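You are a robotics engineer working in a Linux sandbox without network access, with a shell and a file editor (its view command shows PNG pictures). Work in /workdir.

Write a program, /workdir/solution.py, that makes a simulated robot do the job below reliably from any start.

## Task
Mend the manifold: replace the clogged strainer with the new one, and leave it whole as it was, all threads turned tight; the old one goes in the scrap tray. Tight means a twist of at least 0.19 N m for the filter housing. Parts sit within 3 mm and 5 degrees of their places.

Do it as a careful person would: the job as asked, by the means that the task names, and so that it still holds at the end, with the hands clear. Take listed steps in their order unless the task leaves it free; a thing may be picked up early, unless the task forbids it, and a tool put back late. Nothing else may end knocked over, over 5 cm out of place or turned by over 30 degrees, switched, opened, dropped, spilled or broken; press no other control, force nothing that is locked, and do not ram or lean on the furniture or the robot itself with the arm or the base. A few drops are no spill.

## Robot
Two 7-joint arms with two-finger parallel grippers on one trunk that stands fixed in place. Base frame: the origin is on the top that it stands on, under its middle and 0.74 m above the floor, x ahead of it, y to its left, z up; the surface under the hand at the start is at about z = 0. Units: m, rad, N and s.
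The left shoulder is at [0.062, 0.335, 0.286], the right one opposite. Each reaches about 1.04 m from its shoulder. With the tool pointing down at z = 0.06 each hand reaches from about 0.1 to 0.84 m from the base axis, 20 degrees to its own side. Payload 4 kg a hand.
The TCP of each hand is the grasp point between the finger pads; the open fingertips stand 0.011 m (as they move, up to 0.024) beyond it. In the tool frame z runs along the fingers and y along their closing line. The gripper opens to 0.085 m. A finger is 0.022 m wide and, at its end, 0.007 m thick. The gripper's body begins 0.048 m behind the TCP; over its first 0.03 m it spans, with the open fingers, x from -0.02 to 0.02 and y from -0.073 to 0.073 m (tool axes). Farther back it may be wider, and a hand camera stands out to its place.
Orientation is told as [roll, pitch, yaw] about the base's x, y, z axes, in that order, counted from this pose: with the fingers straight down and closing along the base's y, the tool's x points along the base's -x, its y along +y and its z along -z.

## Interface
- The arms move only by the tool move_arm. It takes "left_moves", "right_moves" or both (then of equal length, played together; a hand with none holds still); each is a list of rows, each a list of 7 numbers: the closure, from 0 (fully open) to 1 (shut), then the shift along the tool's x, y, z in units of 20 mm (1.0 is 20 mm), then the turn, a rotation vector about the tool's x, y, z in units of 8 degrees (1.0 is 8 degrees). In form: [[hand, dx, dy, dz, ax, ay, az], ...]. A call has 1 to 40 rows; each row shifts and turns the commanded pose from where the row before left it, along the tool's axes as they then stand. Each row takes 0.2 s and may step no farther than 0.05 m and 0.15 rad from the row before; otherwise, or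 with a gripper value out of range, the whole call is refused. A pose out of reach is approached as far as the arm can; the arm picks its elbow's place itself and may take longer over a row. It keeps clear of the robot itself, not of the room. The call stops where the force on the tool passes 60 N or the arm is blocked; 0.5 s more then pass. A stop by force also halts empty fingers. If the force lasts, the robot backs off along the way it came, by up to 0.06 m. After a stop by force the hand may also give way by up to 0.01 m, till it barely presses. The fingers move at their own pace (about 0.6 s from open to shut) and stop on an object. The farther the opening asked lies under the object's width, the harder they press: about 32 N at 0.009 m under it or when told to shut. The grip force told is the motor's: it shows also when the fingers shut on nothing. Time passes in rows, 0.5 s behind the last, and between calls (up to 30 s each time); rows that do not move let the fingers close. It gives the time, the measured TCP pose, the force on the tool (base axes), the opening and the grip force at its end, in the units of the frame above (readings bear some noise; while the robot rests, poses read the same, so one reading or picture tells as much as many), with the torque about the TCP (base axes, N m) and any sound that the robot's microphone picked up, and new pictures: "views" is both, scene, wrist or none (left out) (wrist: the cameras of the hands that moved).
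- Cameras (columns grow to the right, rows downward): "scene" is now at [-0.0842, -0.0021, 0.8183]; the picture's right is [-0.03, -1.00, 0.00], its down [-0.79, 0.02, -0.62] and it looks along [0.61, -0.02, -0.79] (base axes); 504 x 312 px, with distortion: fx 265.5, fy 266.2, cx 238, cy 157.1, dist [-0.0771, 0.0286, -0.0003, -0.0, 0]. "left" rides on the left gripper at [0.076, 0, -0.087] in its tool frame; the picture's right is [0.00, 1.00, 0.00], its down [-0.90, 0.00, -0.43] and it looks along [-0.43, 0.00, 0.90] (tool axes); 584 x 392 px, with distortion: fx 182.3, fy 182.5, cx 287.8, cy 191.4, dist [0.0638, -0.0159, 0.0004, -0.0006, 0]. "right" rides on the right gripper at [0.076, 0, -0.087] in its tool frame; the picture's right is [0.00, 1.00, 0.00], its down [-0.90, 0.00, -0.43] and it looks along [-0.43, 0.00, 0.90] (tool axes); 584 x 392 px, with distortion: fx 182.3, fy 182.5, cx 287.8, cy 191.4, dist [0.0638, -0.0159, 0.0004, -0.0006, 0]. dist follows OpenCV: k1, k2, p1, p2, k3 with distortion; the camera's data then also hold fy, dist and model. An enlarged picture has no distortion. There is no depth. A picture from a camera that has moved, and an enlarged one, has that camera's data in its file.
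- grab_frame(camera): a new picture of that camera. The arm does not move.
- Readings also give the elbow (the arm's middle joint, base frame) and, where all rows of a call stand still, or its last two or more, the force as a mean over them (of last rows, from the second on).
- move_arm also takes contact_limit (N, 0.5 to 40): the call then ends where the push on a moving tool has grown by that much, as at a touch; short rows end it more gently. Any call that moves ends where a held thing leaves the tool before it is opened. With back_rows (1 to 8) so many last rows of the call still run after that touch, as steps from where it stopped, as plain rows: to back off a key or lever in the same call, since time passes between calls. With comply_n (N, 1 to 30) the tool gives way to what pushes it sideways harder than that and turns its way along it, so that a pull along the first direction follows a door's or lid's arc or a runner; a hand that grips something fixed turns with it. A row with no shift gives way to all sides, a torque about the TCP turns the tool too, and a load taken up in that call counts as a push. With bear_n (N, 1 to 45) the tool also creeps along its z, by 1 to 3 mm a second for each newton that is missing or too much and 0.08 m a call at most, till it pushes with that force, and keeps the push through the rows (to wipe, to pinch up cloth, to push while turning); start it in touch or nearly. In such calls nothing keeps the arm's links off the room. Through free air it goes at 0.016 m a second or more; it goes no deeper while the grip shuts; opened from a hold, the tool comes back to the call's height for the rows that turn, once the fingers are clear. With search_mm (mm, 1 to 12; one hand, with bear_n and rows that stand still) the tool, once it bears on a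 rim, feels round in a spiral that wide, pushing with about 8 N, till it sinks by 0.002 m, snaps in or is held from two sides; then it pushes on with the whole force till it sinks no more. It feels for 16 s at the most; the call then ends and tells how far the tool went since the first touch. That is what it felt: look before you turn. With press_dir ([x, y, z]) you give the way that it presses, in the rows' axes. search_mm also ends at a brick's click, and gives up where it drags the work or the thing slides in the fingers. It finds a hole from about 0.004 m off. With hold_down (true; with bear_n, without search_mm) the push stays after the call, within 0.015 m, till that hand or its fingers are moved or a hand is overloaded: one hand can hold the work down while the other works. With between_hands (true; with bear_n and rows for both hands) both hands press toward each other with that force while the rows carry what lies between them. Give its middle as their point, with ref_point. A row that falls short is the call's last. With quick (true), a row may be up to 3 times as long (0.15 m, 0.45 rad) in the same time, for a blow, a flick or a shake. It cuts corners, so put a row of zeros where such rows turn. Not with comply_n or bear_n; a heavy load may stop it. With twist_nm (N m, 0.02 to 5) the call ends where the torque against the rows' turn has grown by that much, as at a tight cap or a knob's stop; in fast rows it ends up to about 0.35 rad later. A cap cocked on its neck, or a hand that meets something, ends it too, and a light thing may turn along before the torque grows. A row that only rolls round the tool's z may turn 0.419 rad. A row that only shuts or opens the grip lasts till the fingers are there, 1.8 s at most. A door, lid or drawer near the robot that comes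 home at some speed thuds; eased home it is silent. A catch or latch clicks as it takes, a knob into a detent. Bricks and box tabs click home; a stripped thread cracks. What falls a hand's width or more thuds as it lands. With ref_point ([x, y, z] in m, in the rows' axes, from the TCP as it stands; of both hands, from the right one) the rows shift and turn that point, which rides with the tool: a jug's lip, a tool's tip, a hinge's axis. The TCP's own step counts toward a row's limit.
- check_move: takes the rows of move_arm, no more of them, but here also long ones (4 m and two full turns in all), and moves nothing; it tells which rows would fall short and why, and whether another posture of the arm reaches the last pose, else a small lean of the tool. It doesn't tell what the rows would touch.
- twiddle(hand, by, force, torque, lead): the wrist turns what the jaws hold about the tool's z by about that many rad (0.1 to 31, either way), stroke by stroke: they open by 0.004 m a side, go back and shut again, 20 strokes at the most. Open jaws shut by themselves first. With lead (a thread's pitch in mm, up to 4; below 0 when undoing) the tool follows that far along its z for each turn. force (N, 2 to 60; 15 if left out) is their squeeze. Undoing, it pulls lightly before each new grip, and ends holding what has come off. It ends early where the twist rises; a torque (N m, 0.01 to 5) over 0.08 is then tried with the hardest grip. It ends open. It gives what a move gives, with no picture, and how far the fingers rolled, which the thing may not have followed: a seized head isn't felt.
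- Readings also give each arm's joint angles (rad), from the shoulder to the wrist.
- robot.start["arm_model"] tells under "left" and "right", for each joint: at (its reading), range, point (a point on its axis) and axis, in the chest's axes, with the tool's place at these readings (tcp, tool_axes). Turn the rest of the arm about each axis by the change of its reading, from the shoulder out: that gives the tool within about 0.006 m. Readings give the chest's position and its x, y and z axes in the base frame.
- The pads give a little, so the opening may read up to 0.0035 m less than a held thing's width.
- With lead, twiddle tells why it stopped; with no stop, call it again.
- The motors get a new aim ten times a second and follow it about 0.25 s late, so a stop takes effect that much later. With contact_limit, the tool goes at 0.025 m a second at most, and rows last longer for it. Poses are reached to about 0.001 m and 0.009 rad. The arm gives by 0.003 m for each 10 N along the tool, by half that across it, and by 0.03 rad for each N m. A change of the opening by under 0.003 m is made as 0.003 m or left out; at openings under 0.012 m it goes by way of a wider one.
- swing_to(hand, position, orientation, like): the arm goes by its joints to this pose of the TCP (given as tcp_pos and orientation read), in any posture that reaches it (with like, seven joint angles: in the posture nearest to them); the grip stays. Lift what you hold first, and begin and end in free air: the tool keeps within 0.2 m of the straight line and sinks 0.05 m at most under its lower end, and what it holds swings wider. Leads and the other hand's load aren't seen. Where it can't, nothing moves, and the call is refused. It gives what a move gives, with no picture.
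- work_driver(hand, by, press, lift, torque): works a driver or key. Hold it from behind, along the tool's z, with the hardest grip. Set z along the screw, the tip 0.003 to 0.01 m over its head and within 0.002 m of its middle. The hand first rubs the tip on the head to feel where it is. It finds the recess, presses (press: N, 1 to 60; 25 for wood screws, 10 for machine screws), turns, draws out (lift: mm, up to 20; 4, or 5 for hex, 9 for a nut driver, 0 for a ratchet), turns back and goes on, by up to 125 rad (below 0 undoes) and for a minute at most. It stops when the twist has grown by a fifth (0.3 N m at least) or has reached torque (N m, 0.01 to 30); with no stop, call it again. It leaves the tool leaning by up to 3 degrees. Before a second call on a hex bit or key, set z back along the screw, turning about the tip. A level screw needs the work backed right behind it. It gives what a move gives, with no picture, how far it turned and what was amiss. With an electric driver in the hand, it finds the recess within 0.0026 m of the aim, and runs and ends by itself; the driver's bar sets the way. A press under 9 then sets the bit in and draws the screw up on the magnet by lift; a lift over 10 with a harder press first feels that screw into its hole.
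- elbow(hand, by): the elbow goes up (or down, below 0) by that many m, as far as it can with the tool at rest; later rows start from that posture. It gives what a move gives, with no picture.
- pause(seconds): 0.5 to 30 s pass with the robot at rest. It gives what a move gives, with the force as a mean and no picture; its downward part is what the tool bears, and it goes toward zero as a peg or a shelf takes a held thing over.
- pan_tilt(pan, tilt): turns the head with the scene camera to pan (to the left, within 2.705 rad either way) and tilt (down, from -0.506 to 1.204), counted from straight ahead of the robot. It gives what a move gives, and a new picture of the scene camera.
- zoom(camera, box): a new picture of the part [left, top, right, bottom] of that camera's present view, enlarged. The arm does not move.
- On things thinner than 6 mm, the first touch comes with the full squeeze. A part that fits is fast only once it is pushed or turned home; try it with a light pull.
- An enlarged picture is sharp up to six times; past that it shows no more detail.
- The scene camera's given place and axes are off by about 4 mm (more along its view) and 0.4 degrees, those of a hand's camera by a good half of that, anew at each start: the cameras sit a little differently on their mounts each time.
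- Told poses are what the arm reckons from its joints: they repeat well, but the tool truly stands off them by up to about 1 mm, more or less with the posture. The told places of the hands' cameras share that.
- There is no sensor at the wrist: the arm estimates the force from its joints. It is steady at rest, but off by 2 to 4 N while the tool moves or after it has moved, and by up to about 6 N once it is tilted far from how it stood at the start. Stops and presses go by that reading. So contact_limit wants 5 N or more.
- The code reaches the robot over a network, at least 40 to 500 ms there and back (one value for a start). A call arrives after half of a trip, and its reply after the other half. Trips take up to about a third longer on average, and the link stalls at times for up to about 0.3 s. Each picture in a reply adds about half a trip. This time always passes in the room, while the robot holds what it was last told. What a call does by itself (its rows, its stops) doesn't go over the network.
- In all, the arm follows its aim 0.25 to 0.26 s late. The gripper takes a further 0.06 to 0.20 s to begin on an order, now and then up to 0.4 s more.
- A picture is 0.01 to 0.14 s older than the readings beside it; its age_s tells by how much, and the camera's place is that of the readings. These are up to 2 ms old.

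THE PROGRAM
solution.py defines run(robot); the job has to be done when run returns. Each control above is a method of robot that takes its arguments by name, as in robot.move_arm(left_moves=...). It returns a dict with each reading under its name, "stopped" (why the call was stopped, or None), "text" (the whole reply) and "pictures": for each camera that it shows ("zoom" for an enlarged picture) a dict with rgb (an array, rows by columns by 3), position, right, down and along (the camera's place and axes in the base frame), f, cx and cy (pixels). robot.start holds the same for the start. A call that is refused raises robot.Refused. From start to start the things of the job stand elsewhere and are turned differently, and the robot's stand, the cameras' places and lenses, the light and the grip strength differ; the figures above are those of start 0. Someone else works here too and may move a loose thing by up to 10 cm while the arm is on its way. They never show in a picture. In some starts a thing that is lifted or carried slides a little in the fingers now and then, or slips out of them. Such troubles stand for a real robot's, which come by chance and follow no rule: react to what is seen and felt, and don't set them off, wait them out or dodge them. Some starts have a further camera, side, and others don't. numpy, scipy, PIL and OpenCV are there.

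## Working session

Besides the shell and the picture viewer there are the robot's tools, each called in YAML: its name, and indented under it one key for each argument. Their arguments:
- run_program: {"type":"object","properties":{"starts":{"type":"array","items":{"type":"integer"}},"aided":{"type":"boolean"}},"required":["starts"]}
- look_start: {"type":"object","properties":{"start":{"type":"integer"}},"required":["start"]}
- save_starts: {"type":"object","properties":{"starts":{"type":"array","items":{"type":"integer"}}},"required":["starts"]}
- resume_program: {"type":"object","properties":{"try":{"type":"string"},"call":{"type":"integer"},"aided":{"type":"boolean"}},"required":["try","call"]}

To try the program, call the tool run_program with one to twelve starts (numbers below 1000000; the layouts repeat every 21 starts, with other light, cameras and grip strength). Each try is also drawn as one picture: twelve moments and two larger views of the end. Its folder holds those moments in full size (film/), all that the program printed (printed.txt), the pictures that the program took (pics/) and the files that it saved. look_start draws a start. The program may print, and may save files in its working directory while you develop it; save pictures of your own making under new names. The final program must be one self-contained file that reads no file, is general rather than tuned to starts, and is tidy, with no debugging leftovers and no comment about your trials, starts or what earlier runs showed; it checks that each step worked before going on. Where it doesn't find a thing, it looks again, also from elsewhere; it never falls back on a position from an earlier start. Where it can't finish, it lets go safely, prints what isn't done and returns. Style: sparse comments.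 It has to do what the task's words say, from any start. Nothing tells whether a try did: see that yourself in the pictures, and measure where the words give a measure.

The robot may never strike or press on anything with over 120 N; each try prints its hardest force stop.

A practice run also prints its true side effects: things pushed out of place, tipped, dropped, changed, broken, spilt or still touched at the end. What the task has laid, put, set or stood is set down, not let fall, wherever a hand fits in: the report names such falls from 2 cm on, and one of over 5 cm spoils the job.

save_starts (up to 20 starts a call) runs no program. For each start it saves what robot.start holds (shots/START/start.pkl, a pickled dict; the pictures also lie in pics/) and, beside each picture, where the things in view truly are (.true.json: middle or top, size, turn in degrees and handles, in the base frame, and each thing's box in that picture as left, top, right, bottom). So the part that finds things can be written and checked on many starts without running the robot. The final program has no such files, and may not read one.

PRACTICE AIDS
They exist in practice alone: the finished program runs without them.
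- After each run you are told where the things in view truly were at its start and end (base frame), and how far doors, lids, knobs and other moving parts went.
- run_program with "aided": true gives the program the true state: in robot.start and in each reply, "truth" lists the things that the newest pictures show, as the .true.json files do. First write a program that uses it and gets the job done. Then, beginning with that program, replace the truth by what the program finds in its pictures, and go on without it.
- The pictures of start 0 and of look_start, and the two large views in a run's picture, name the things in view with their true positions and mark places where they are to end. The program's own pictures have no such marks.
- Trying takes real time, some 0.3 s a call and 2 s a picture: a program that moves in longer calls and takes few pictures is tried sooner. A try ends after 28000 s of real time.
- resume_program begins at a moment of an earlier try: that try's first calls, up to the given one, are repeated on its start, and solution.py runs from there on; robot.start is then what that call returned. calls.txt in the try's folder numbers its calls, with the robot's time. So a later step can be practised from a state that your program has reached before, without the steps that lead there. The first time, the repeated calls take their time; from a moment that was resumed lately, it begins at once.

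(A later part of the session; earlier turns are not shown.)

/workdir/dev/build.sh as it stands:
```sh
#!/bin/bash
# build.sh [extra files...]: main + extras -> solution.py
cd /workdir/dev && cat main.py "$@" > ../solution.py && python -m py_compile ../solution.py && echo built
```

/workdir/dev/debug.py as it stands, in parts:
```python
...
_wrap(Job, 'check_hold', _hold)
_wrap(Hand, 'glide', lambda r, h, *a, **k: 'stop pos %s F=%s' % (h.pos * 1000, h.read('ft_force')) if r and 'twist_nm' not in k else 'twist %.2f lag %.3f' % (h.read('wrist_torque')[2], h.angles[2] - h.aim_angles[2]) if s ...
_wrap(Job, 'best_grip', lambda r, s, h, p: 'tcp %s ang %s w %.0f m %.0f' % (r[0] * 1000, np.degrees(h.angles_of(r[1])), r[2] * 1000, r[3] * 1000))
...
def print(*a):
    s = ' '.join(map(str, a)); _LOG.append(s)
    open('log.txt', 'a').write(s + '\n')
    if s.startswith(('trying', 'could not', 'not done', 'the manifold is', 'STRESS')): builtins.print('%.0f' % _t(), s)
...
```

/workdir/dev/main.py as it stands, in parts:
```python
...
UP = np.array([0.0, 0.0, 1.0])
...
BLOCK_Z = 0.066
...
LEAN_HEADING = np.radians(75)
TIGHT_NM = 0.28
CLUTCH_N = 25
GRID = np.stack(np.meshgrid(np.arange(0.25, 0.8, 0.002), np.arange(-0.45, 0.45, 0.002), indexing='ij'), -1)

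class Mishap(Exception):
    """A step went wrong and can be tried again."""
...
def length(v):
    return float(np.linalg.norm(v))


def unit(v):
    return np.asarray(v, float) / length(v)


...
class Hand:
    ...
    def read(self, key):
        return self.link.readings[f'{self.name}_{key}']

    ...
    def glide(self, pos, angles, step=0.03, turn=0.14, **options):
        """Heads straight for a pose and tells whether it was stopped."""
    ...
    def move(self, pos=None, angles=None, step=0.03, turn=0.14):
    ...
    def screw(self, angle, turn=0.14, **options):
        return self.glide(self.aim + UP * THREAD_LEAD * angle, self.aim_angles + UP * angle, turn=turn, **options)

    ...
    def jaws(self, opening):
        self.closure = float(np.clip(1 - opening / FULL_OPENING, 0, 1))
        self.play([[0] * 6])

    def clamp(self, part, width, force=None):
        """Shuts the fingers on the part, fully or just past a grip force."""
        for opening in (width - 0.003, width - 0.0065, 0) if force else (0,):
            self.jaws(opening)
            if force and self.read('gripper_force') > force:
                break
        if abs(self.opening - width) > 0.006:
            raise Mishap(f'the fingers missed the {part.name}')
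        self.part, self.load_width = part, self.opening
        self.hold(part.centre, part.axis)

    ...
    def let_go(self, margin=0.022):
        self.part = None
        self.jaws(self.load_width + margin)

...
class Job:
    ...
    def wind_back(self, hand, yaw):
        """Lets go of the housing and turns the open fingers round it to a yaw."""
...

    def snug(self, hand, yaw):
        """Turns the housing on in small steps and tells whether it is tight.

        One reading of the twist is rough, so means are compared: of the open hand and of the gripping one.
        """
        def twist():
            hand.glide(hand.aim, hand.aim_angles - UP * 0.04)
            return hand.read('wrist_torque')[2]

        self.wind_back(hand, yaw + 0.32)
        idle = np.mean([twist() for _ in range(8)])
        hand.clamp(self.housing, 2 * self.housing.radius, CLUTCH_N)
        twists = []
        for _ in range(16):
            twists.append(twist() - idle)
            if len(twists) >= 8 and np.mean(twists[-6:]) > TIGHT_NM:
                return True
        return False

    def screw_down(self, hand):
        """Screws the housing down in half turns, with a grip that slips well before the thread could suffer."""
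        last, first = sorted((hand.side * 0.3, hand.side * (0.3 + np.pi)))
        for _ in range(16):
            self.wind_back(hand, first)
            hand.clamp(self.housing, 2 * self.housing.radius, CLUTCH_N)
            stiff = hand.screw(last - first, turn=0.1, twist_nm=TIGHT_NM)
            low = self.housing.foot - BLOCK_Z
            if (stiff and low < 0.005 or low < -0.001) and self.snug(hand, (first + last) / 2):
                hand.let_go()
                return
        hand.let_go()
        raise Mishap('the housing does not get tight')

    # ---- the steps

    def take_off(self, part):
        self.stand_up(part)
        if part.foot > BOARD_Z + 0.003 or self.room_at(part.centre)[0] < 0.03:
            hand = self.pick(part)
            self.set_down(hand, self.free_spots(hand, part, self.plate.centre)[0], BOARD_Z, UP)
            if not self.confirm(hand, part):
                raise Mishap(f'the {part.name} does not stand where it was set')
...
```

resume_program:
  try: "017_start6"
  call: 281
  aided: true

```text
start 6: the program ran to its end; ended at 611 s after 146 calls; force stops 0; side effects: manifold housing is still touched; picture: runs/018_start6/film.png
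truly, at the start (base frame, m): new strainer middle [0.504, 0.162, 0.046], turned 5.0 degrees; filter housing middle [0.53, 0.0, 0.114], turned 90.0 degrees; manifold scrap top [0.55, -0.24, 0.022], turned 90.0 degrees; scrap tray middle [0.55, -0.24, 0.033], turned 90.0 degrees; sprayer manifold middle [0.53, 0.0, 0.082], turned 90.0 degrees; sprayer filter board middle [0.49, 0.0, 0.016], turned 90.0 degrees; leaflet middle [0.196, 0.016, 0.133], turned 91.0 degrees
truly, at the end (base frame, m): filter housing middle [0.53, 0.001, 0.115], turned 142.0 degrees; clogged strainer middle [0.549, -0.241, 0.05], turned 90.0 degrees; manifold scrap top [0.55, -0.24, 0.022], turned 90.0 degrees; sprayer manifold middle [0.53, 0.001, 0.082], turned 90.0 degrees; sprayer filter board middle [0.49, 0.0, 0.016], turned 90.0 degrees; scrap tray middle [0.55, -0.24, 0.033], turned 90.0 degrees; leaflet middle [0.196, 0.016, 0.133], turned 91.0 degrees
{'name': 'filter housing', 'centre': [0.53, 0.001, 0.116], 'size': [0.048, 0.048, 0.096], 'yaw': -91.0, 'tilt': 0, 'foot_top_z': [0.068, 0.164]}
42.9
hand -153 true 133.0 T -0.03 lag 0.000 [-0.08, -0.07, 0.02, 0.0] 
hand -158 true 128.0 T -0.01 lag 0.000 [-0.01, 0.05, -0.05, -0.04] 
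hand -163 true 123.0 T 0.07 lag -0.000 [0.12, 0.06, 0.04, 0.07] 
hand -168 true 118.0 T 0.06 lag -0.002 [0.06, 0.02, 0.06, 0.09] 
hand -172 true 114.0 T 0.07 lag -0.001 [-0.02, 0.08, 0.04, 0.18] 
hand -176 true 110.0 T 0.12 lag 0.004 [0.14, 0.15, 0.02, 0.16] 
hand -181 true 105.0 T 0.16 lag 0.005 [0.18, 0.11, 0.17, 0.2] 
hand -185 true 101.0 T 0.21 lag 0.005 [0.19, 0.16, 0.26, 0.22] 
hand -190 true 96.0 T 0.30 lag 0.007 [0.21, 0.24, 0.38, 0.36] 
hand -195 true 92.0 T 0.30 lag 0.009 [0.36, 0.35, 0.22, 0.27] 
hand -198 true 89.0 T 0.62 lag 0.006 [0.38, 0.48, 0.82, 0.79] 
hand -203 true 89.0 T 0.73 lag -0.003 [0.77, 0.78, 0.73, 0.63] 
hand -208 true 89.0 T 0.53 lag -0.008 [0.66, 0.44, 0.46, 0.54] 
hand -213 true 89.0 T 0.28 lag -0.015 [0.38, 0.33, 0.17, 0.22] 
hand -216 true 89.0 T 0.72 lag -0.002 [0.48, 0.58, 0.84, 1.0] 
hand -221 true 89.0 T 0.86 lag 0.004 [0.9, 0.94, 0.82, 0.78] 
hand -219 true 91.0 T -0.14 lag -0.006 [0.5, -0.3, -0.38, -0.37] 
hand -214 true 96.0 T -0.38 lag -0.008 [-0.4, -0.37, -0.36, -0.4] 
hand -209 true 100.0 T -0.28 lag -0.005 [-0.29, -0.3, -0.26, -0.27] 
hand -205 true 105.0 T -0.33 lag -0.004 [-0.34, -0.31, -0.33, -0.36] 
hand -200 true 110.0 T -0.20 lag 0.003 [-0.27, -0.23, -0.11, -0.17] 
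hand -195 true 115.0 T -0.15 lag 0.004 [-0.16, -0.2, -0.13, -0.1] 
hand -191 true 119.0 T -0.08 lag 0.003 [-0.15, -0.06, -0.09, -0.03] 
hand -186 true 124.0 T -0.05 lag 0.005 [-0.04, -0.04, -0.06, -0.07] 
hand -181 true 128.0 T -0.09 lag 0.006 [-0.08, -0.05, -0.07, -0.17] 
hand -177 true 133.0 T -0.07 lag 0.003 [-0.08, -0.11, -0.03, -0.08] 
hand -172 true 138.0 T -0.04 lag 0.005 [-0.1, -0.04, 0.04, -0.06] 
hand -168 true 142.0 T -0.08 lag 0.006 [-0.06, -0.1, -0.07, -0.08]
```

```bash
cd /workdir/dev; python - <<'E'
s=open('main.py').read()
def sub(a,b,new):
    global s
    i=s.index(a); j=s.index(b,i); s=s[:i]+new+s[j:]
sub("    def clamp(self, part, width, force=None):","        if abs(self.opening - width) > 0.006:",'''    def clamp(self, part, width):
        self.jaws(0)
''')
sub("    def snug(self, hand, yaw):","    # ---- the steps",'''    def snug(self, hand, yaw):
        """Turns the housing on in small steps and tells whether it is tight.

        One reading of the twist is rough, so means are compared: of the open hand and of the gripping one.
        """
        def twist(step):
            hand.glide(hand.aim, hand.aim_angles - UP * step)
            return hand.read('wrist_torque')[2]

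        self.wind_back(hand, yaw)
        idle = np.mean([twist(0.1) for _ in range(12)])
        self.wind_back(hand, yaw)
        hand.clamp(self.housing, 2 * self.housing.radius)
        twists = np.zeros(0)
        for n in range(1, 35):
            twists = np.append(twists, twist(0.04) - idle)
            if n >= 3 and twists[-3:].mean() > 2.2 * TIGHT_NM or n >= 15 and twists[-14:].mean() > TIGHT_NM:
                return True
            if n >= 12 and twists[-6:].mean() < 0.3 * TIGHT_NM:
                break
        return False

    def screw_down(self, hand):
        last, first = sorted((hand.side * 0.3, hand.side * (0.3 + np.pi)))
        for _ in range(16):
            self.wind_back(hand, first)
            hand.clamp(self.housing, 2 * self.housing.radius)
            stiff = hand.screw(last - first, turn=0.08, twist_nm=TIGHT_NM + 0.05)
            if (stiff or self.housing.foot < BLOCK_Z - 0.001) and self.snug(hand, first - 0.8):
                hand.let_go()
                return
        hand.let_go()
        raise Mishap('the housing does not get tight')

''')
s=s.replace("TIGHT_NM = 0.28\nCLUTCH_N = 25\n","TIGHT_NM = 0.25\n")
open('main.py','w').write(s)
E
cat > stress.py <<'E'

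# ======== stress: let go of carried parts at random moments
import zlib
ST = {'rng': None, 'left': {}}
STRESS_PARTS = ['housing', 'retainer', 'clogged strainer', 'new strainer']
_glide = Hand.glide
def _sglide(self, pos, angles, step=0.03, turn=0.14, **k):
    if ST['rng'] is None:
        r = self.link.robot.start
        ST['rng'] = np.random.default_rng(zlib.crc32(r['pictures']['scene']['rgb'].tobytes()) + SEED)
        for i in ST['rng'].choice(len(STRESS_PARTS), NDROPS, replace=False):
            ST['left'][STRESS_PARTS[i]] = ST['rng'].uniform(0.02, 0.55 if STRESS_PARTS[i] in ('housing', 'retainer') else 0.3)
        print('STRESS plan', ST['left'])
    p = self.part
    f = sys._getframe(2).f_code.co_name
    if p and p.name in ST['left'] and f in ('move', 'carry', 'draw_off') and not k:
        d = length(pos - self.aim)
        if d > ST['left'][p.name]:
            s = ST['left'].pop(p.name) / d
            _glide(self, self.aim + (pos - self.aim) * s, self.aim_angles + (angles - self.aim_angles) * s, step, turn)
            print('STRESS drop', p.name, p.centre * 1000)
            self.part = None
            self.jaws(self.opening + ST['rng'].choice([0.003, 0.006, 0.02]))
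            self.move(self.aim + unit(pos - self.aim + 1e-6) * 0.005)
            self.jaws(0)
            raise Mishap(f'the {p.name} slipped out of the fingers')
        ST['left'][p.name] -= d
    return _glide(self, pos, angles, step, turn, **k)
Hand.glide = _sglide
E
echo -e "\nSEED, NDROPS = 1, 2" > cfg.py; sed -i "s/sys._getframe(2).f_code.co_name == 'twist'/'twist' in (sys._getframe(2).f_code.co_name, sys._getframe(3).f_code.co_name)/" debug.py;  sed -i "s/f = sys._getframe(2).f_code.co_name/f = sys._getframe(1).f_code.co_name/" stress.py; ./build.sh debug.py cfg.py stress.py
```

```text
built
```

run_program:
  starts: [2,3,4,5,10,11,12,13]
  aided: true

```text
start 2: the program ran to its end; ended at 770 s after 488 calls; force stops 0; side effects: none; picture: runs/019_start2/film.png
truly, at the start (base frame, m): new strainer middle [0.532, 0.249, 0.046], turned 96.0 degrees; filter housing middle [0.53, 0.0, 0.114], turned 90.0 degrees; manifold scrap top [0.55, -0.24, 0.022], turned 90.0 degrees; leaflet middle [0.178, -0.016, 0.133], turned 87.0 degrees; sprayer manifold middle [0.53, 0.0, 0.082], turned 90.0 degrees; sprayer filter board middle [0.49, 0.0, 0.016], turned 90.0 degrees; scrap tray middle [0.55, -0.24, 0.033], turned 90.0 degrees
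truly, at the end (base frame, m): new strainer middle [0.53, 0.0, 0.108], turned 96.0 degrees; filter housing middle [0.53, 0.0, 0.114], turned -97.0 degrees; clogged strainer middle [0.553, -0.234, 0.035], turned -180.0 degrees; manifold scrap top [0.55, -0.24, 0.022], turned 90.0 degrees; scrap tray middle [0.55, -0.24, 0.033], turned 90.0 degrees; sprayer manifold middle [0.53, 0.0, 0.082], turned 90.0 degrees; sprayer filter board middle [0.49, 0.0, 0.016], turned 90.0 degrees
0 STRESS plan {'retainer': 0.04848602129075351, 'clogged strainer': 0.2508912336820994}
226 STRESS drop retainer [517.  -25.4 173.4]
229 trying again: the retainer slipped out of the fingers
246 trying again: the retainer is not where it was
325 trying again: the retainer found no flat ground
371 STRESS drop clogged strainer [ 563.1 -173.1  192.3]
374 trying again: the clogged strainer slipped out of the fingers
770 the manifold is mended

start 3: the program ran to its end; ended at 659 s after 419 calls; force stops 0; side effects: none; picture: runs/019_start3/film.png
truly, at the start (base frame, m): new strainer middle [0.469, 0.193, 0.046], turned 134.0 degrees; filter housing middle [0.53, 0.0, 0.114], turned 90.0 degrees; manifold scrap top [0.55, -0.24, 0.022], turned 90.0 degrees; scrap tray middle [0.55, -0.24, 0.033], turned 90.0 degrees; sprayer manifold middle [0.53, 0.0, 0.082], turned 90.0 degrees; sprayer filter board middle [0.49, 0.0, 0.016], turned 90.0 degrees; leaflet middle [0.168, 0.047, 0.133], turned 92.0 degrees
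truly, at the end (base frame, m): new strainer middle [0.53, 0.0, 0.108], turned 136.0 degrees; filter retainer middle [0.53, 0.0, 0.144], turned 90.0 degrees; filter housing middle [0.28, -0.119, 0.024], turned 0.0 degrees; clogged strainer middle [0.551, -0.242, 0.05], turned 90.0 degrees; manifold scrap top [0.55, -0.24, 0.022], turned 90.0 degrees; scrap tray middle [0.55, -0.24, 0.033], turned 90.0 degrees; sprayer manifold middle [0.53, 0.0, 0.082], turned 90.0 degrees; sprayer filter board middle [0.49, 0.0, 0.016], turned 90.0 degrees
0 STRESS plan {'new strainer': 0.19678867245161044, 'housing': 0.2036768616776521}
180 STRESS drop housing [427.1 -71.  218.2]
185 trying again: the housing slipped out of the fingers
300 STRESS drop new strainer [484.2 145.8 193.6]
304 trying again: the new strainer slipped out of the fingers
433 trying again: the housing slipped out of the fingers
534 trying again: the housing is not where it was
655 could not screw the housing tight: the housing was not found
659 not done: screw the housing tight

start 4: the program ran to its end; ended at 715 s after 435 calls; force stops 0; side effects: none; picture: runs/019_start4/film.png
truly, at the start (base frame, m): new strainer middle [0.515, 0.207, 0.046], turned -92.0 degrees; filter housing middle [0.53, 0.0, 0.114], turned 90.0 degrees; manifold scrap top [0.55, -0.24, 0.022], turned 90.0 degrees; scrap tray middle [0.55, -0.24, 0.033], turned 90.0 degrees; sprayer manifold middle [0.53, 0.0, 0.082], turned 90.0 degrees; sprayer filter board middle [0.49, 0.0, 0.016], turned 90.0 degrees; leaflet middle [0.188, 0.006, 0.133], turned 86.0 degrees
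truly, at the end (base frame, m): new strainer middle [0.53, 0.0, 0.108], turned -92.0 degrees; filter housing middle [0.531, 0.001, 0.114], turned -104.0 degrees; clogged strainer middle [0.55, -0.241, 0.05], turned 102.0 degrees; manifold scrap top [0.55, -0.24, 0.022], turned 90.0 degrees; scrap tray middle [0.55, -0.24, 0.033], turned 90.0 degrees; sprayer manifold middle [0.531, 0.001, 0.082], turned 90.0 degrees; sprayer filter board middle [0.49, 0.0, 0.016], turned 90.0 degrees
0 STRESS plan {'housing': 0.489953011922406, 'retainer': 0.33103952671677767}
345 STRESS drop retainer [ 419.4 -180.2  126.6]
348 trying again: the retainer slipped out of the fingers
422 trying again: the housing slipped out of the fingers
453 STRESS drop housing [390.3 -56.4 171. ]
457 trying again: the housing slipped out of the fingers
715 the manifold is mended

start 5: the program ran to its end; ended at 703 s after 417 calls; force stops 0; side effects: none; picture: runs/019_start5/film.png
truly, at the start (base frame, m): new strainer middle [0.643, 0.199, 0.046], turned 27.0 degrees; filter housing middle [0.53, 0.0, 0.114], turned 90.0 degrees; manifold scrap top [0.55, -0.24, 0.022], turned 90.0 degrees; scrap tray middle [0.55, -0.24, 0.033], turned 90.0 degrees; sprayer manifold middle [0.53, 0.0, 0.082], turned 90.0 degrees; sprayer filter board middle [0.49, 0.0, 0.016], turned 90.0 degrees; leaflet middle [0.177, 0.002, 0.133], turned 90.0 degrees
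truly, at the end (base frame, m): new strainer middle [0.53, 0.0, 0.108], turned 22.0 degrees; filter housing middle [0.53, 0.0, 0.114], turned -97.0 degrees; clogged strainer middle [0.549, -0.241, 0.05], turned 90.0 degrees; manifold scrap top [0.55, -0.24, 0.022], turned 90.0 degrees; scrap tray middle [0.55, -0.24, 0.033], turned 90.0 degrees; sprayer manifold middle [0.53, 0.0, 0.082], turned 90.0 degrees; sprayer filter board middle [0.49, 0.0, 0.016], turned 90.0 degrees
0 STRESS plan {'new strainer': 0.1206429961802033, 'retainer': 0.30525777197053355}
308 STRESS drop new strainer [643.  198.9 166.4]
312 trying again: the new strainer slipped out of the fingers
372 trying again: the retainer is not where it was
396 STRESS drop retainer [ 466.  -123.6   92.9]
400 trying again: the retainer slipped out of the fingers
703 the manifold is mended

start 10: the program ran to its end; ended at 808 s after 525 calls; force stops 0; side effects: none; picture: runs/019_start10/film.png
truly, at the start (base frame, m): new strainer middle [0.466, 0.222, 0.046], turned -55.0 degrees; filter housing middle [0.53, 0.0, 0.114], turned 90.0 degrees; manifold scrap top [0.55, -0.24, 0.022], turned 90.0 degrees; scrap tray middle [0.55, -0.24, 0.033], turned 90.0 degrees; sprayer manifold middle [0.53, 0.0, 0.082], turned 90.0 degrees; leaflet middle [0.169, 0.039, 0.133], turned 92.0 degrees; sprayer filter board middle [0.49, 0.0, 0.016], turned 90.0 degrees
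truly, at the end (base frame, m): new strainer middle [0.531, 0.002, 0.108], turned -54.0 degrees; filter housing middle [0.531, 0.001, 0.114], turned -97.0 degrees; clogged strainer middle [0.551, -0.239, 0.05], turned 101.0 degrees; manifold scrap top [0.55, -0.239, 0.022], turned 90.0 degrees; scrap tray middle [0.55, -0.239, 0.033], turned 90.0 degrees; sprayer manifold middle [0.531, 0.001, 0.082], turned 90.0 degrees; sprayer filter board middle [0.49, 0.001, 0.016], turned 90.0 degrees
0 STRESS plan {'retainer': 0.28041677071778937, 'clogged strainer': 0.22565634570828852}
270 STRESS drop clogged strainer [ 559.7 -146.6  193.5]
273 trying again: the clogged strainer slipped out of the fingers
372 STRESS drop retainer [ 419.9 -218.6   40. ]
376 trying again: the retainer slipped out of the fingers
808 the manifold is mended

start 11: the program ran to its end; ended at 706 s after 352 calls; force stops 0; side effects: none; picture: runs/019_start11/film.png
truly, at the start (base frame, m): new strainer middle [0.432, 0.083, 0.046], turned -34.0 degrees; filter housing middle [0.53, 0.0, 0.114], turned 90.0 degrees; manifold scrap top [0.55, -0.24, 0.022], turned 90.0 degrees; scrap tray middle [0.55, -0.24, 0.033], turned 90.0 degrees; sprayer manifold middle [0.53, 0.0, 0.082], turned 90.0 degrees; leaflet middle [0.186, -0.045, 0.133], turned 86.0 degrees; sprayer filter board middle [0.49, 0.0, 0.016], turned 90.0 degrees
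truly, at the end (base frame, m): new strainer middle [0.53, 0.0, 0.108], turned -35.0 degrees; filter housing middle [0.531, 0.001, 0.114], turned 91.0 degrees; clogged strainer middle [0.551, -0.24, 0.05], turned 90.0 degrees; manifold scrap top [0.55, -0.24, 0.022], turned 90.0 degrees; scrap tray middle [0.55, -0.24, 0.033], turned 90.0 degrees; sprayer manifold middle [0.531, 0.001, 0.082], turned 90.0 degrees; sprayer filter board middle [0.49, 0.0, 0.016], turned 90.0 degrees; leaflet middle [0.186, -0.045, 0.133], turned 86.0 degrees
0 STRESS plan {'housing': 0.3358949914064583, 'retainer': 0.38512136116141527}
381 STRESS drop retainer [ 420.9 -219.5  145. ]
385 trying again: the retainer slipped out of the fingers
475 STRESS drop housing [400.6 -89.5 161.2]
479 trying again: the housing slipped out of the fingers
706 the manifold is mended

start 12: the program ran to its end; ended at 2717 s after 1493 calls; force stops 0; side effects: manifold worn was dropped, not set down; picture: runs/019_start12/film.png
truly, at the start (base frame, m): new strainer middle [0.649, 0.138, 0.046], turned -123.0 degrees; filter housing middle [0.53, 0.0, 0.114], turned 90.0 degrees; manifold scrap top [0.55, -0.24, 0.022], turned 90.0 degrees; leaflet middle [0.182, 0.019, 0.133], turned 87.0 degrees; scrap tray middle [0.55, -0.24, 0.033], turned 90.0 degrees; sprayer manifold middle [0.53, 0.0, 0.082], turned 90.0 degrees; sprayer filter board middle [0.49, 0.0, 0.016], turned 90.0 degrees
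truly, at the end (base frame, m): new strainer middle [0.53, 0.001, 0.108], turned -123.0 degrees; filter retainer middle [0.53, 0.0, 0.144], turned 92.0 degrees; filter housing middle [0.394, -0.077, 0.042], turned 15.0 degrees; clogged strainer middle [0.559, -0.199, 0.05], turned 91.0 degrees; manifold scrap top [0.55, -0.24, 0.022], turned 90.0 degrees; scrap tray middle [0.55, -0.24, 0.033], turned 90.0 degrees; sprayer manifold middle [0.53, 0.0, 0.082], turned 90.0 degrees; sprayer filter board middle [0.49, 0.0, 0.016], turned 90.0 degrees
0 STRESS plan {'clogged strainer': 0.27471951229639835, 'retainer': 0.5315940355063292}
408 STRESS drop clogged strainer [ 559.6 -198.3  192.9]
413 trying again: the clogged strainer slipped out of the fingers
448 trying again: the right hand did not get to its place
487 trying again: the right hand did not get to its place
511 trying again: the right hand did not get to its place
533 trying again: the right hand did not get to its place
556 trying again: the right hand did not get to its place
578 trying again: the right hand did not get to its place
599 trying again: the right hand did not get to its place
622 trying again: the right hand did not get to its place
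644 trying again: the right hand did not get to its place
644 could not put the clogged strainer in the tray: it kept going wrong
734 STRESS drop retainer [ 469.5 -105.1  173.7]
739 trying again: the retainer slipped out of the fingers
927 trying again: the housing is not where it was
1200 trying again: the housing is not where it was
1224 trying again: the housing is not where it was
1440 trying again: the housing is not where it was
1711 trying again: the housing is not where it was
1785 trying again: the housing is not where it was
1936 trying again: the housing is not where it was
2191 trying again: the housing is not where it was
2459 trying again: the housing is not where it was
2707 trying again: the housing is not where it was
2707 could not screw the housing tight: it kept going wrong
2717 not done: put the clogged strainer in the tray; screw the housing tight

start 13: the program ran to its end; ended at 769 s after 480 calls; force stops 0; side effects: none; picture: runs/019_start13/film.png
truly, at the start (base frame, m): new strainer middle [0.498, 0.24, 0.046], turned 132.0 degrees; filter housing middle [0.53, 0.0, 0.114], turned 90.0 degrees; manifold scrap top [0.55, -0.24, 0.022], turned 90.0 degrees; scrap tray middle [0.55, -0.24, 0.033], turned 90.0 degrees; sprayer manifold middle [0.53, 0.0, 0.082], turned 90.0 degrees; sprayer filter board middle [0.49, 0.0, 0.016], turned 90.0 degrees; leaflet middle [0.164, 0.05, 0.133], turned 90.0 degrees
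truly, at the end (base frame, m): new strainer middle [0.529, 0.0, 0.108], turned 144.0 degrees; filter housing middle [0.529, 0.0, 0.114], turned -96.0 degrees; clogged strainer middle [0.55, -0.241, 0.05], turned 90.0 degrees; manifold scrap top [0.55, -0.24, 0.022], turned 90.0 degrees; scrap tray middle [0.55, -0.24, 0.033], turned 90.0 degrees; sprayer manifold middle [0.529, 0.0, 0.082], turned 90.0 degrees; sprayer filter board middle [0.49, 0.0, 0.016], turned 90.0 degrees
0 STRESS plan {'retainer': 0.5118162439374997, 'new strainer': 0.17804088646846572}
309 STRESS drop new strainer [501.4 211.1 193.4]
312 trying again: the new strainer slipped out of the fingers
382 STRESS drop retainer [ 465.  -131.9  175.4]
386 trying again: the retainer slipped out of the fingers
769 the manifold is mended
```

```bash
cd /workdir; ls; ls runs | tail -20; wc -l dev/*.py; cat dev/build.sh dev/lg.sh dev/cfg.py dev/stress.py dev/debug.py
```

```text
__pycache__
dev
m0.png
m1.png
pics
runs
shots
solution.py
start0
016_start17
016_start19
016_start6
016_start7
016_start8
017_start1
017_start10
017_start11
017_start17
017_start19
017_start6
018_start6
019_start10
019_start11
019_start12
019_start13
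019_start2
019_start3
019_start4
019_start5
    90 dev/aided1.py
   126 dev/aided2.py
     2 dev/cfg.py
    15 dev/colours.py
    17 dev/colstat.py
    61 dev/data1.py
    72 dev/debug.py
    51 dev/lib0.py
    70 dev/lib1.py
  1210 dev/main.py
    12 dev/mont.py
    15 dev/ot.py
    29 dev/stress.py
    21 dev/t1.py
    11 dev/t10.py
    15 dev/t11.py
    30 dev/t2.py
    32 dev/t3.py
     3 dev/t4.py
    34 dev/t5.py
    50 dev/t6.py
    36 dev/t7.py
    13 dev/t8.py
    23 dev/t9.py
    10 dev/u1.py
    20 dev/u2.py
   234 dev/vision.py
    33 dev/vt.py
    19 dev/x1.py
  2354 total
#!/bin/bash
# build.sh [extra files...]: main + extras -> solution.py
cd /workdir/dev && cat main.py "$@" > ../solution.py && python -m py_compile ../solution.py && echo built
#!/bin/bash
grep -v "screw:\|clamp: [a-z]* w=4[678]\|sight:\|calibrate" $1/log.txt | cut -c1-${2:-175}

SEED, NDROPS = 1, 2

# ======== stress: let go of carried parts at random moments
import zlib
ST = {'rng': None, 'left': {}}
STRESS_PARTS = ['housing', 'retainer', 'clogged strainer', 'new strainer']
_glide = Hand.glide
def _sglide(self, pos, angles, step=0.03, turn=0.14, **k):
    if ST['rng'] is None:
        r = self.link.robot.start
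        ST['rng'] = np.random.default_rng(zlib.crc32(r['pictures']['scene']['rgb'].tobytes()) + SEED)
        for i in ST['rng'].choice(len(STRESS_PARTS), NDROPS, replace=False):
            ST['left'][STRESS_PARTS[i]] = ST['rng'].uniform(0.02, 0.55 if STRESS_PARTS[i] in ('housing', 'retainer') else 0.3)
        print('STRESS plan', ST['left'])
    p = self.part
    f = sys._getframe(1).f_code.co_name
    if p and p.name in ST['left'] and f in ('move', 'carry', 'draw_off') and not k:
        d = length(pos - self.aim)
        if d > ST['left'][p.name]:
            s = ST['left'].pop(p.name) / d
            _glide(self, self.aim + (pos - self.aim) * s, self.aim_angles + (angles - self.aim_angles) * s, step, turn)
            print('STRESS drop', p.name, p.centre * 1000)
            self.part = None
            self.jaws(self.opening + ST['rng'].choice([0.003, 0.006, 0.02]))
            self.move(self.aim + unit(pos - self.aim + 1e-6) * 0.005)
            self.jaws(0)
            raise Mishap(f'the {p.name} slipped out of the fingers')
        ST['left'][p.name] -= d
    return _glide(self, pos, angles, step, turn, **k)
Hand.glide = _sglide


# ======== development hooks
import sys, functools, pickle, traceback
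np.set_printoptions(precision=1, suppress=True, linewidth=200)
DBG = {'job': None, 'n': 0}
def _t(): return DBG['job'].link.readings['time'] if DBG['job'] else 0
def _truth(part):
    key = {'housing': 'filter housing', 'retainer': 'retainer', 'clogged strainer': 'clogged', 'new strainer': 'new str', 'manifold': 'sprayer man', 'scrap tray': 'scrap tray'}[part.name]
    for t in DBG['job'].link.readings.get('truth') or []:
        if key in t['name']:
            return ' | err %s tilt %s' % ((part.centre - t['centre']) * 1000, t.get('tilt'))
    return ''
def _pose(p):
    return '%s c=%s ax=%s' % (p.name, None if p.centre is None else p.centre * 1000, np.round(p.axes[:, 2], 2).tolist())
def _wrap(cls, name, after):
    f = getattr(cls, name)
    @functools.wraps(f)
    def g(*a, **k):
        r = f(*a, **k)
        s = after(r, *a, **k)
        if s: print('%6.1f %s: %s' % (_t(), name, s))
        return r
    setattr(cls, name, g)
_init = Job.__init__
def _init2(self, robot):
    _init(self, robot); DBG['job'] = self
Job.__init__ = _init2
_refine = refine
def refine(model, spread, *a):
    x, q = _refine(model, spread, *a)
    items = [(v, s, ax, c) for v, s, ax, c in model(x)]
    DBG['q'] = q; DBG['items'] = items
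    return x, q
_any = any_pose
def any_pose(views, patches, part):
    r = _any(views, patches, part); DBG['q'] = r[2]; DBG['items'] = [(v, part, r[0], r[1]) for v in views]
    return r
def _shot(tag):
    ims = {}
    for v, s, ax, c in DBG.pop('items', []):
        im = ims.setdefault(id(v), v.rgb.astype(np.uint8).copy())
        cv2.polylines(im, [cv2.convexHull((v.project(c + s.points @ ax.T) * 16).astype(np.int32))], True, (0, 255, 0), 1, cv2.LINE_AA, 4)
        for p in v.edges(s, ax, c, 5)[1]: cv2.circle(im, tuple(int(round(a)) for a in p), 1, (255, 255, 0), -1)
    for im in ims.values():
        DBG['n'] += 1
        cv2.imwrite('d%03d_%s.jpg' % (DBG['n'], tag.replace(' ', '_')), im[:, :, ::-1])
    return ' q=%.2f #%d' % (DBG.get('q', 0), DBG['n'])
_wrap(Job, 'calibrate', lambda r, s, h: '%s %s t=%s r=%s plate=%s' % (r, h.name, h.mount_error[:3] * 1000, np.degrees(h.mount_error[3:]) * 10, s.plate.centre * 1000) + _shot('cal'))
_wrap(Job, 'sight', lambda r, s, v, sh, z: '%s %s yaw %.0f' % (r, _pose(sh), np.degrees(heading_of(sh.axes[:, 0]))))
_wrap(Job, 'track_manifold', lambda r, s, h: '%s' % (s.plate.centre * 1000) + _shot('plate'))
_wrap(Job, 'confirm', lambda r, s, h, p, *a: '%s %s' % (r, _pose(p)) + _shot('confirm_' + p.name) + _truth(p))
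_wrap(Job, 'study', lambda r, s, p, g: '%s %s guess %s' % (r, _pose(p), g * 1000) + _shot('study_' + p.name) + (_truth(p) if r else ''))
def _hold(r, s, h):
    v, p, ax, c = DBG['items'][0]
    a = h.axes.T @ ax[:, 2]
    return '%s last fit %s tilt %.1f model %s' % ('SLID' if r else 'ok', h.axes.T @ (c - h.pos) * 1000, np.degrees(np.arctan2(-a[0], -a[2])), h.load_centre * 1000) + _shot('inhand_' + h.part.name) + _truth(h.part)
_wrap(Job, 'check_hold', _hold)
_wrap(Hand, 'glide', lambda r, h, *a, **k: 'stop pos %s F=%s' % (h.pos * 1000, h.read('ft_force')) if r and 'twist_nm' not in k else 'twist %.2f lag %.3f' % (h.read('wrist_torque')[2], h.angles[2] - h.aim_angles[2]) if 'twist' in (sys._getframe(2).f_code.co_name, sys._getframe(3).f_code.co_name) else None)
_wrap(Job, 'best_grip', lambda r, s, h, p: 'tcp %s ang %s w %.0f m %.0f' % (r[0] * 1000, np.degrees(h.angles_of(r[1])), r[2] * 1000, r[3] * 1000))
_wrap(Hand, 'clamp', lambda r, h, p, w, *a: '%s w=%.1f gf=%.0f load=%s F=%s' % (h.name, h.opening * 1000, h.read('gripper_force'), h.load_centre * 1000, h.read('ft_force')))
_wrap(Hand, 'feel', lambda r, h, pos, *a, **k: '%s pos %s foot %s F=%s snd=%s' % (r, h.pos * 1000, h.part and round(h.part.foot * 1000, 1), h.read('ft_force'), h.link.sounds[-20:]) if r or h.part else None)
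_wrap(Hand, 'screw', lambda r, h, a, *b, **k: '%s %.2f yaw %.2f pos %s F=%s Tz=%.2f' % (r, a, h.angles[2], h.pos * 1000, h.read('ft_force'), h.read('wrist_torque')[2]))
import builtins
_LOG = []
def print(*a):
    s = ' '.join(map(str, a)); _LOG.append(s)
    open('log.txt', 'a').write(s + '\n')
    if s.startswith(('trying', 'could not', 'not done', 'the manifold is', 'STRESS')): builtins.print('%.0f' % _t(), s)
_wrap(Hand, 'play', lambda r, h, rows, **k: 'BEAR %s %s F=%s snd=%s %s' % (k, h.pos * 1000, h.read('ft_force'), h.link.sounds[-20:], h.link.readings['stopped']) if 'bear_n' in k else None)
_wrap(Job, 'snug', lambda r, *a: str(r))
_wrap(Hand, 'tug', lambda r, h, *a: '%s pos %s F=%s' % (r, h.pos * 1000, h.read('ft_force')))
```

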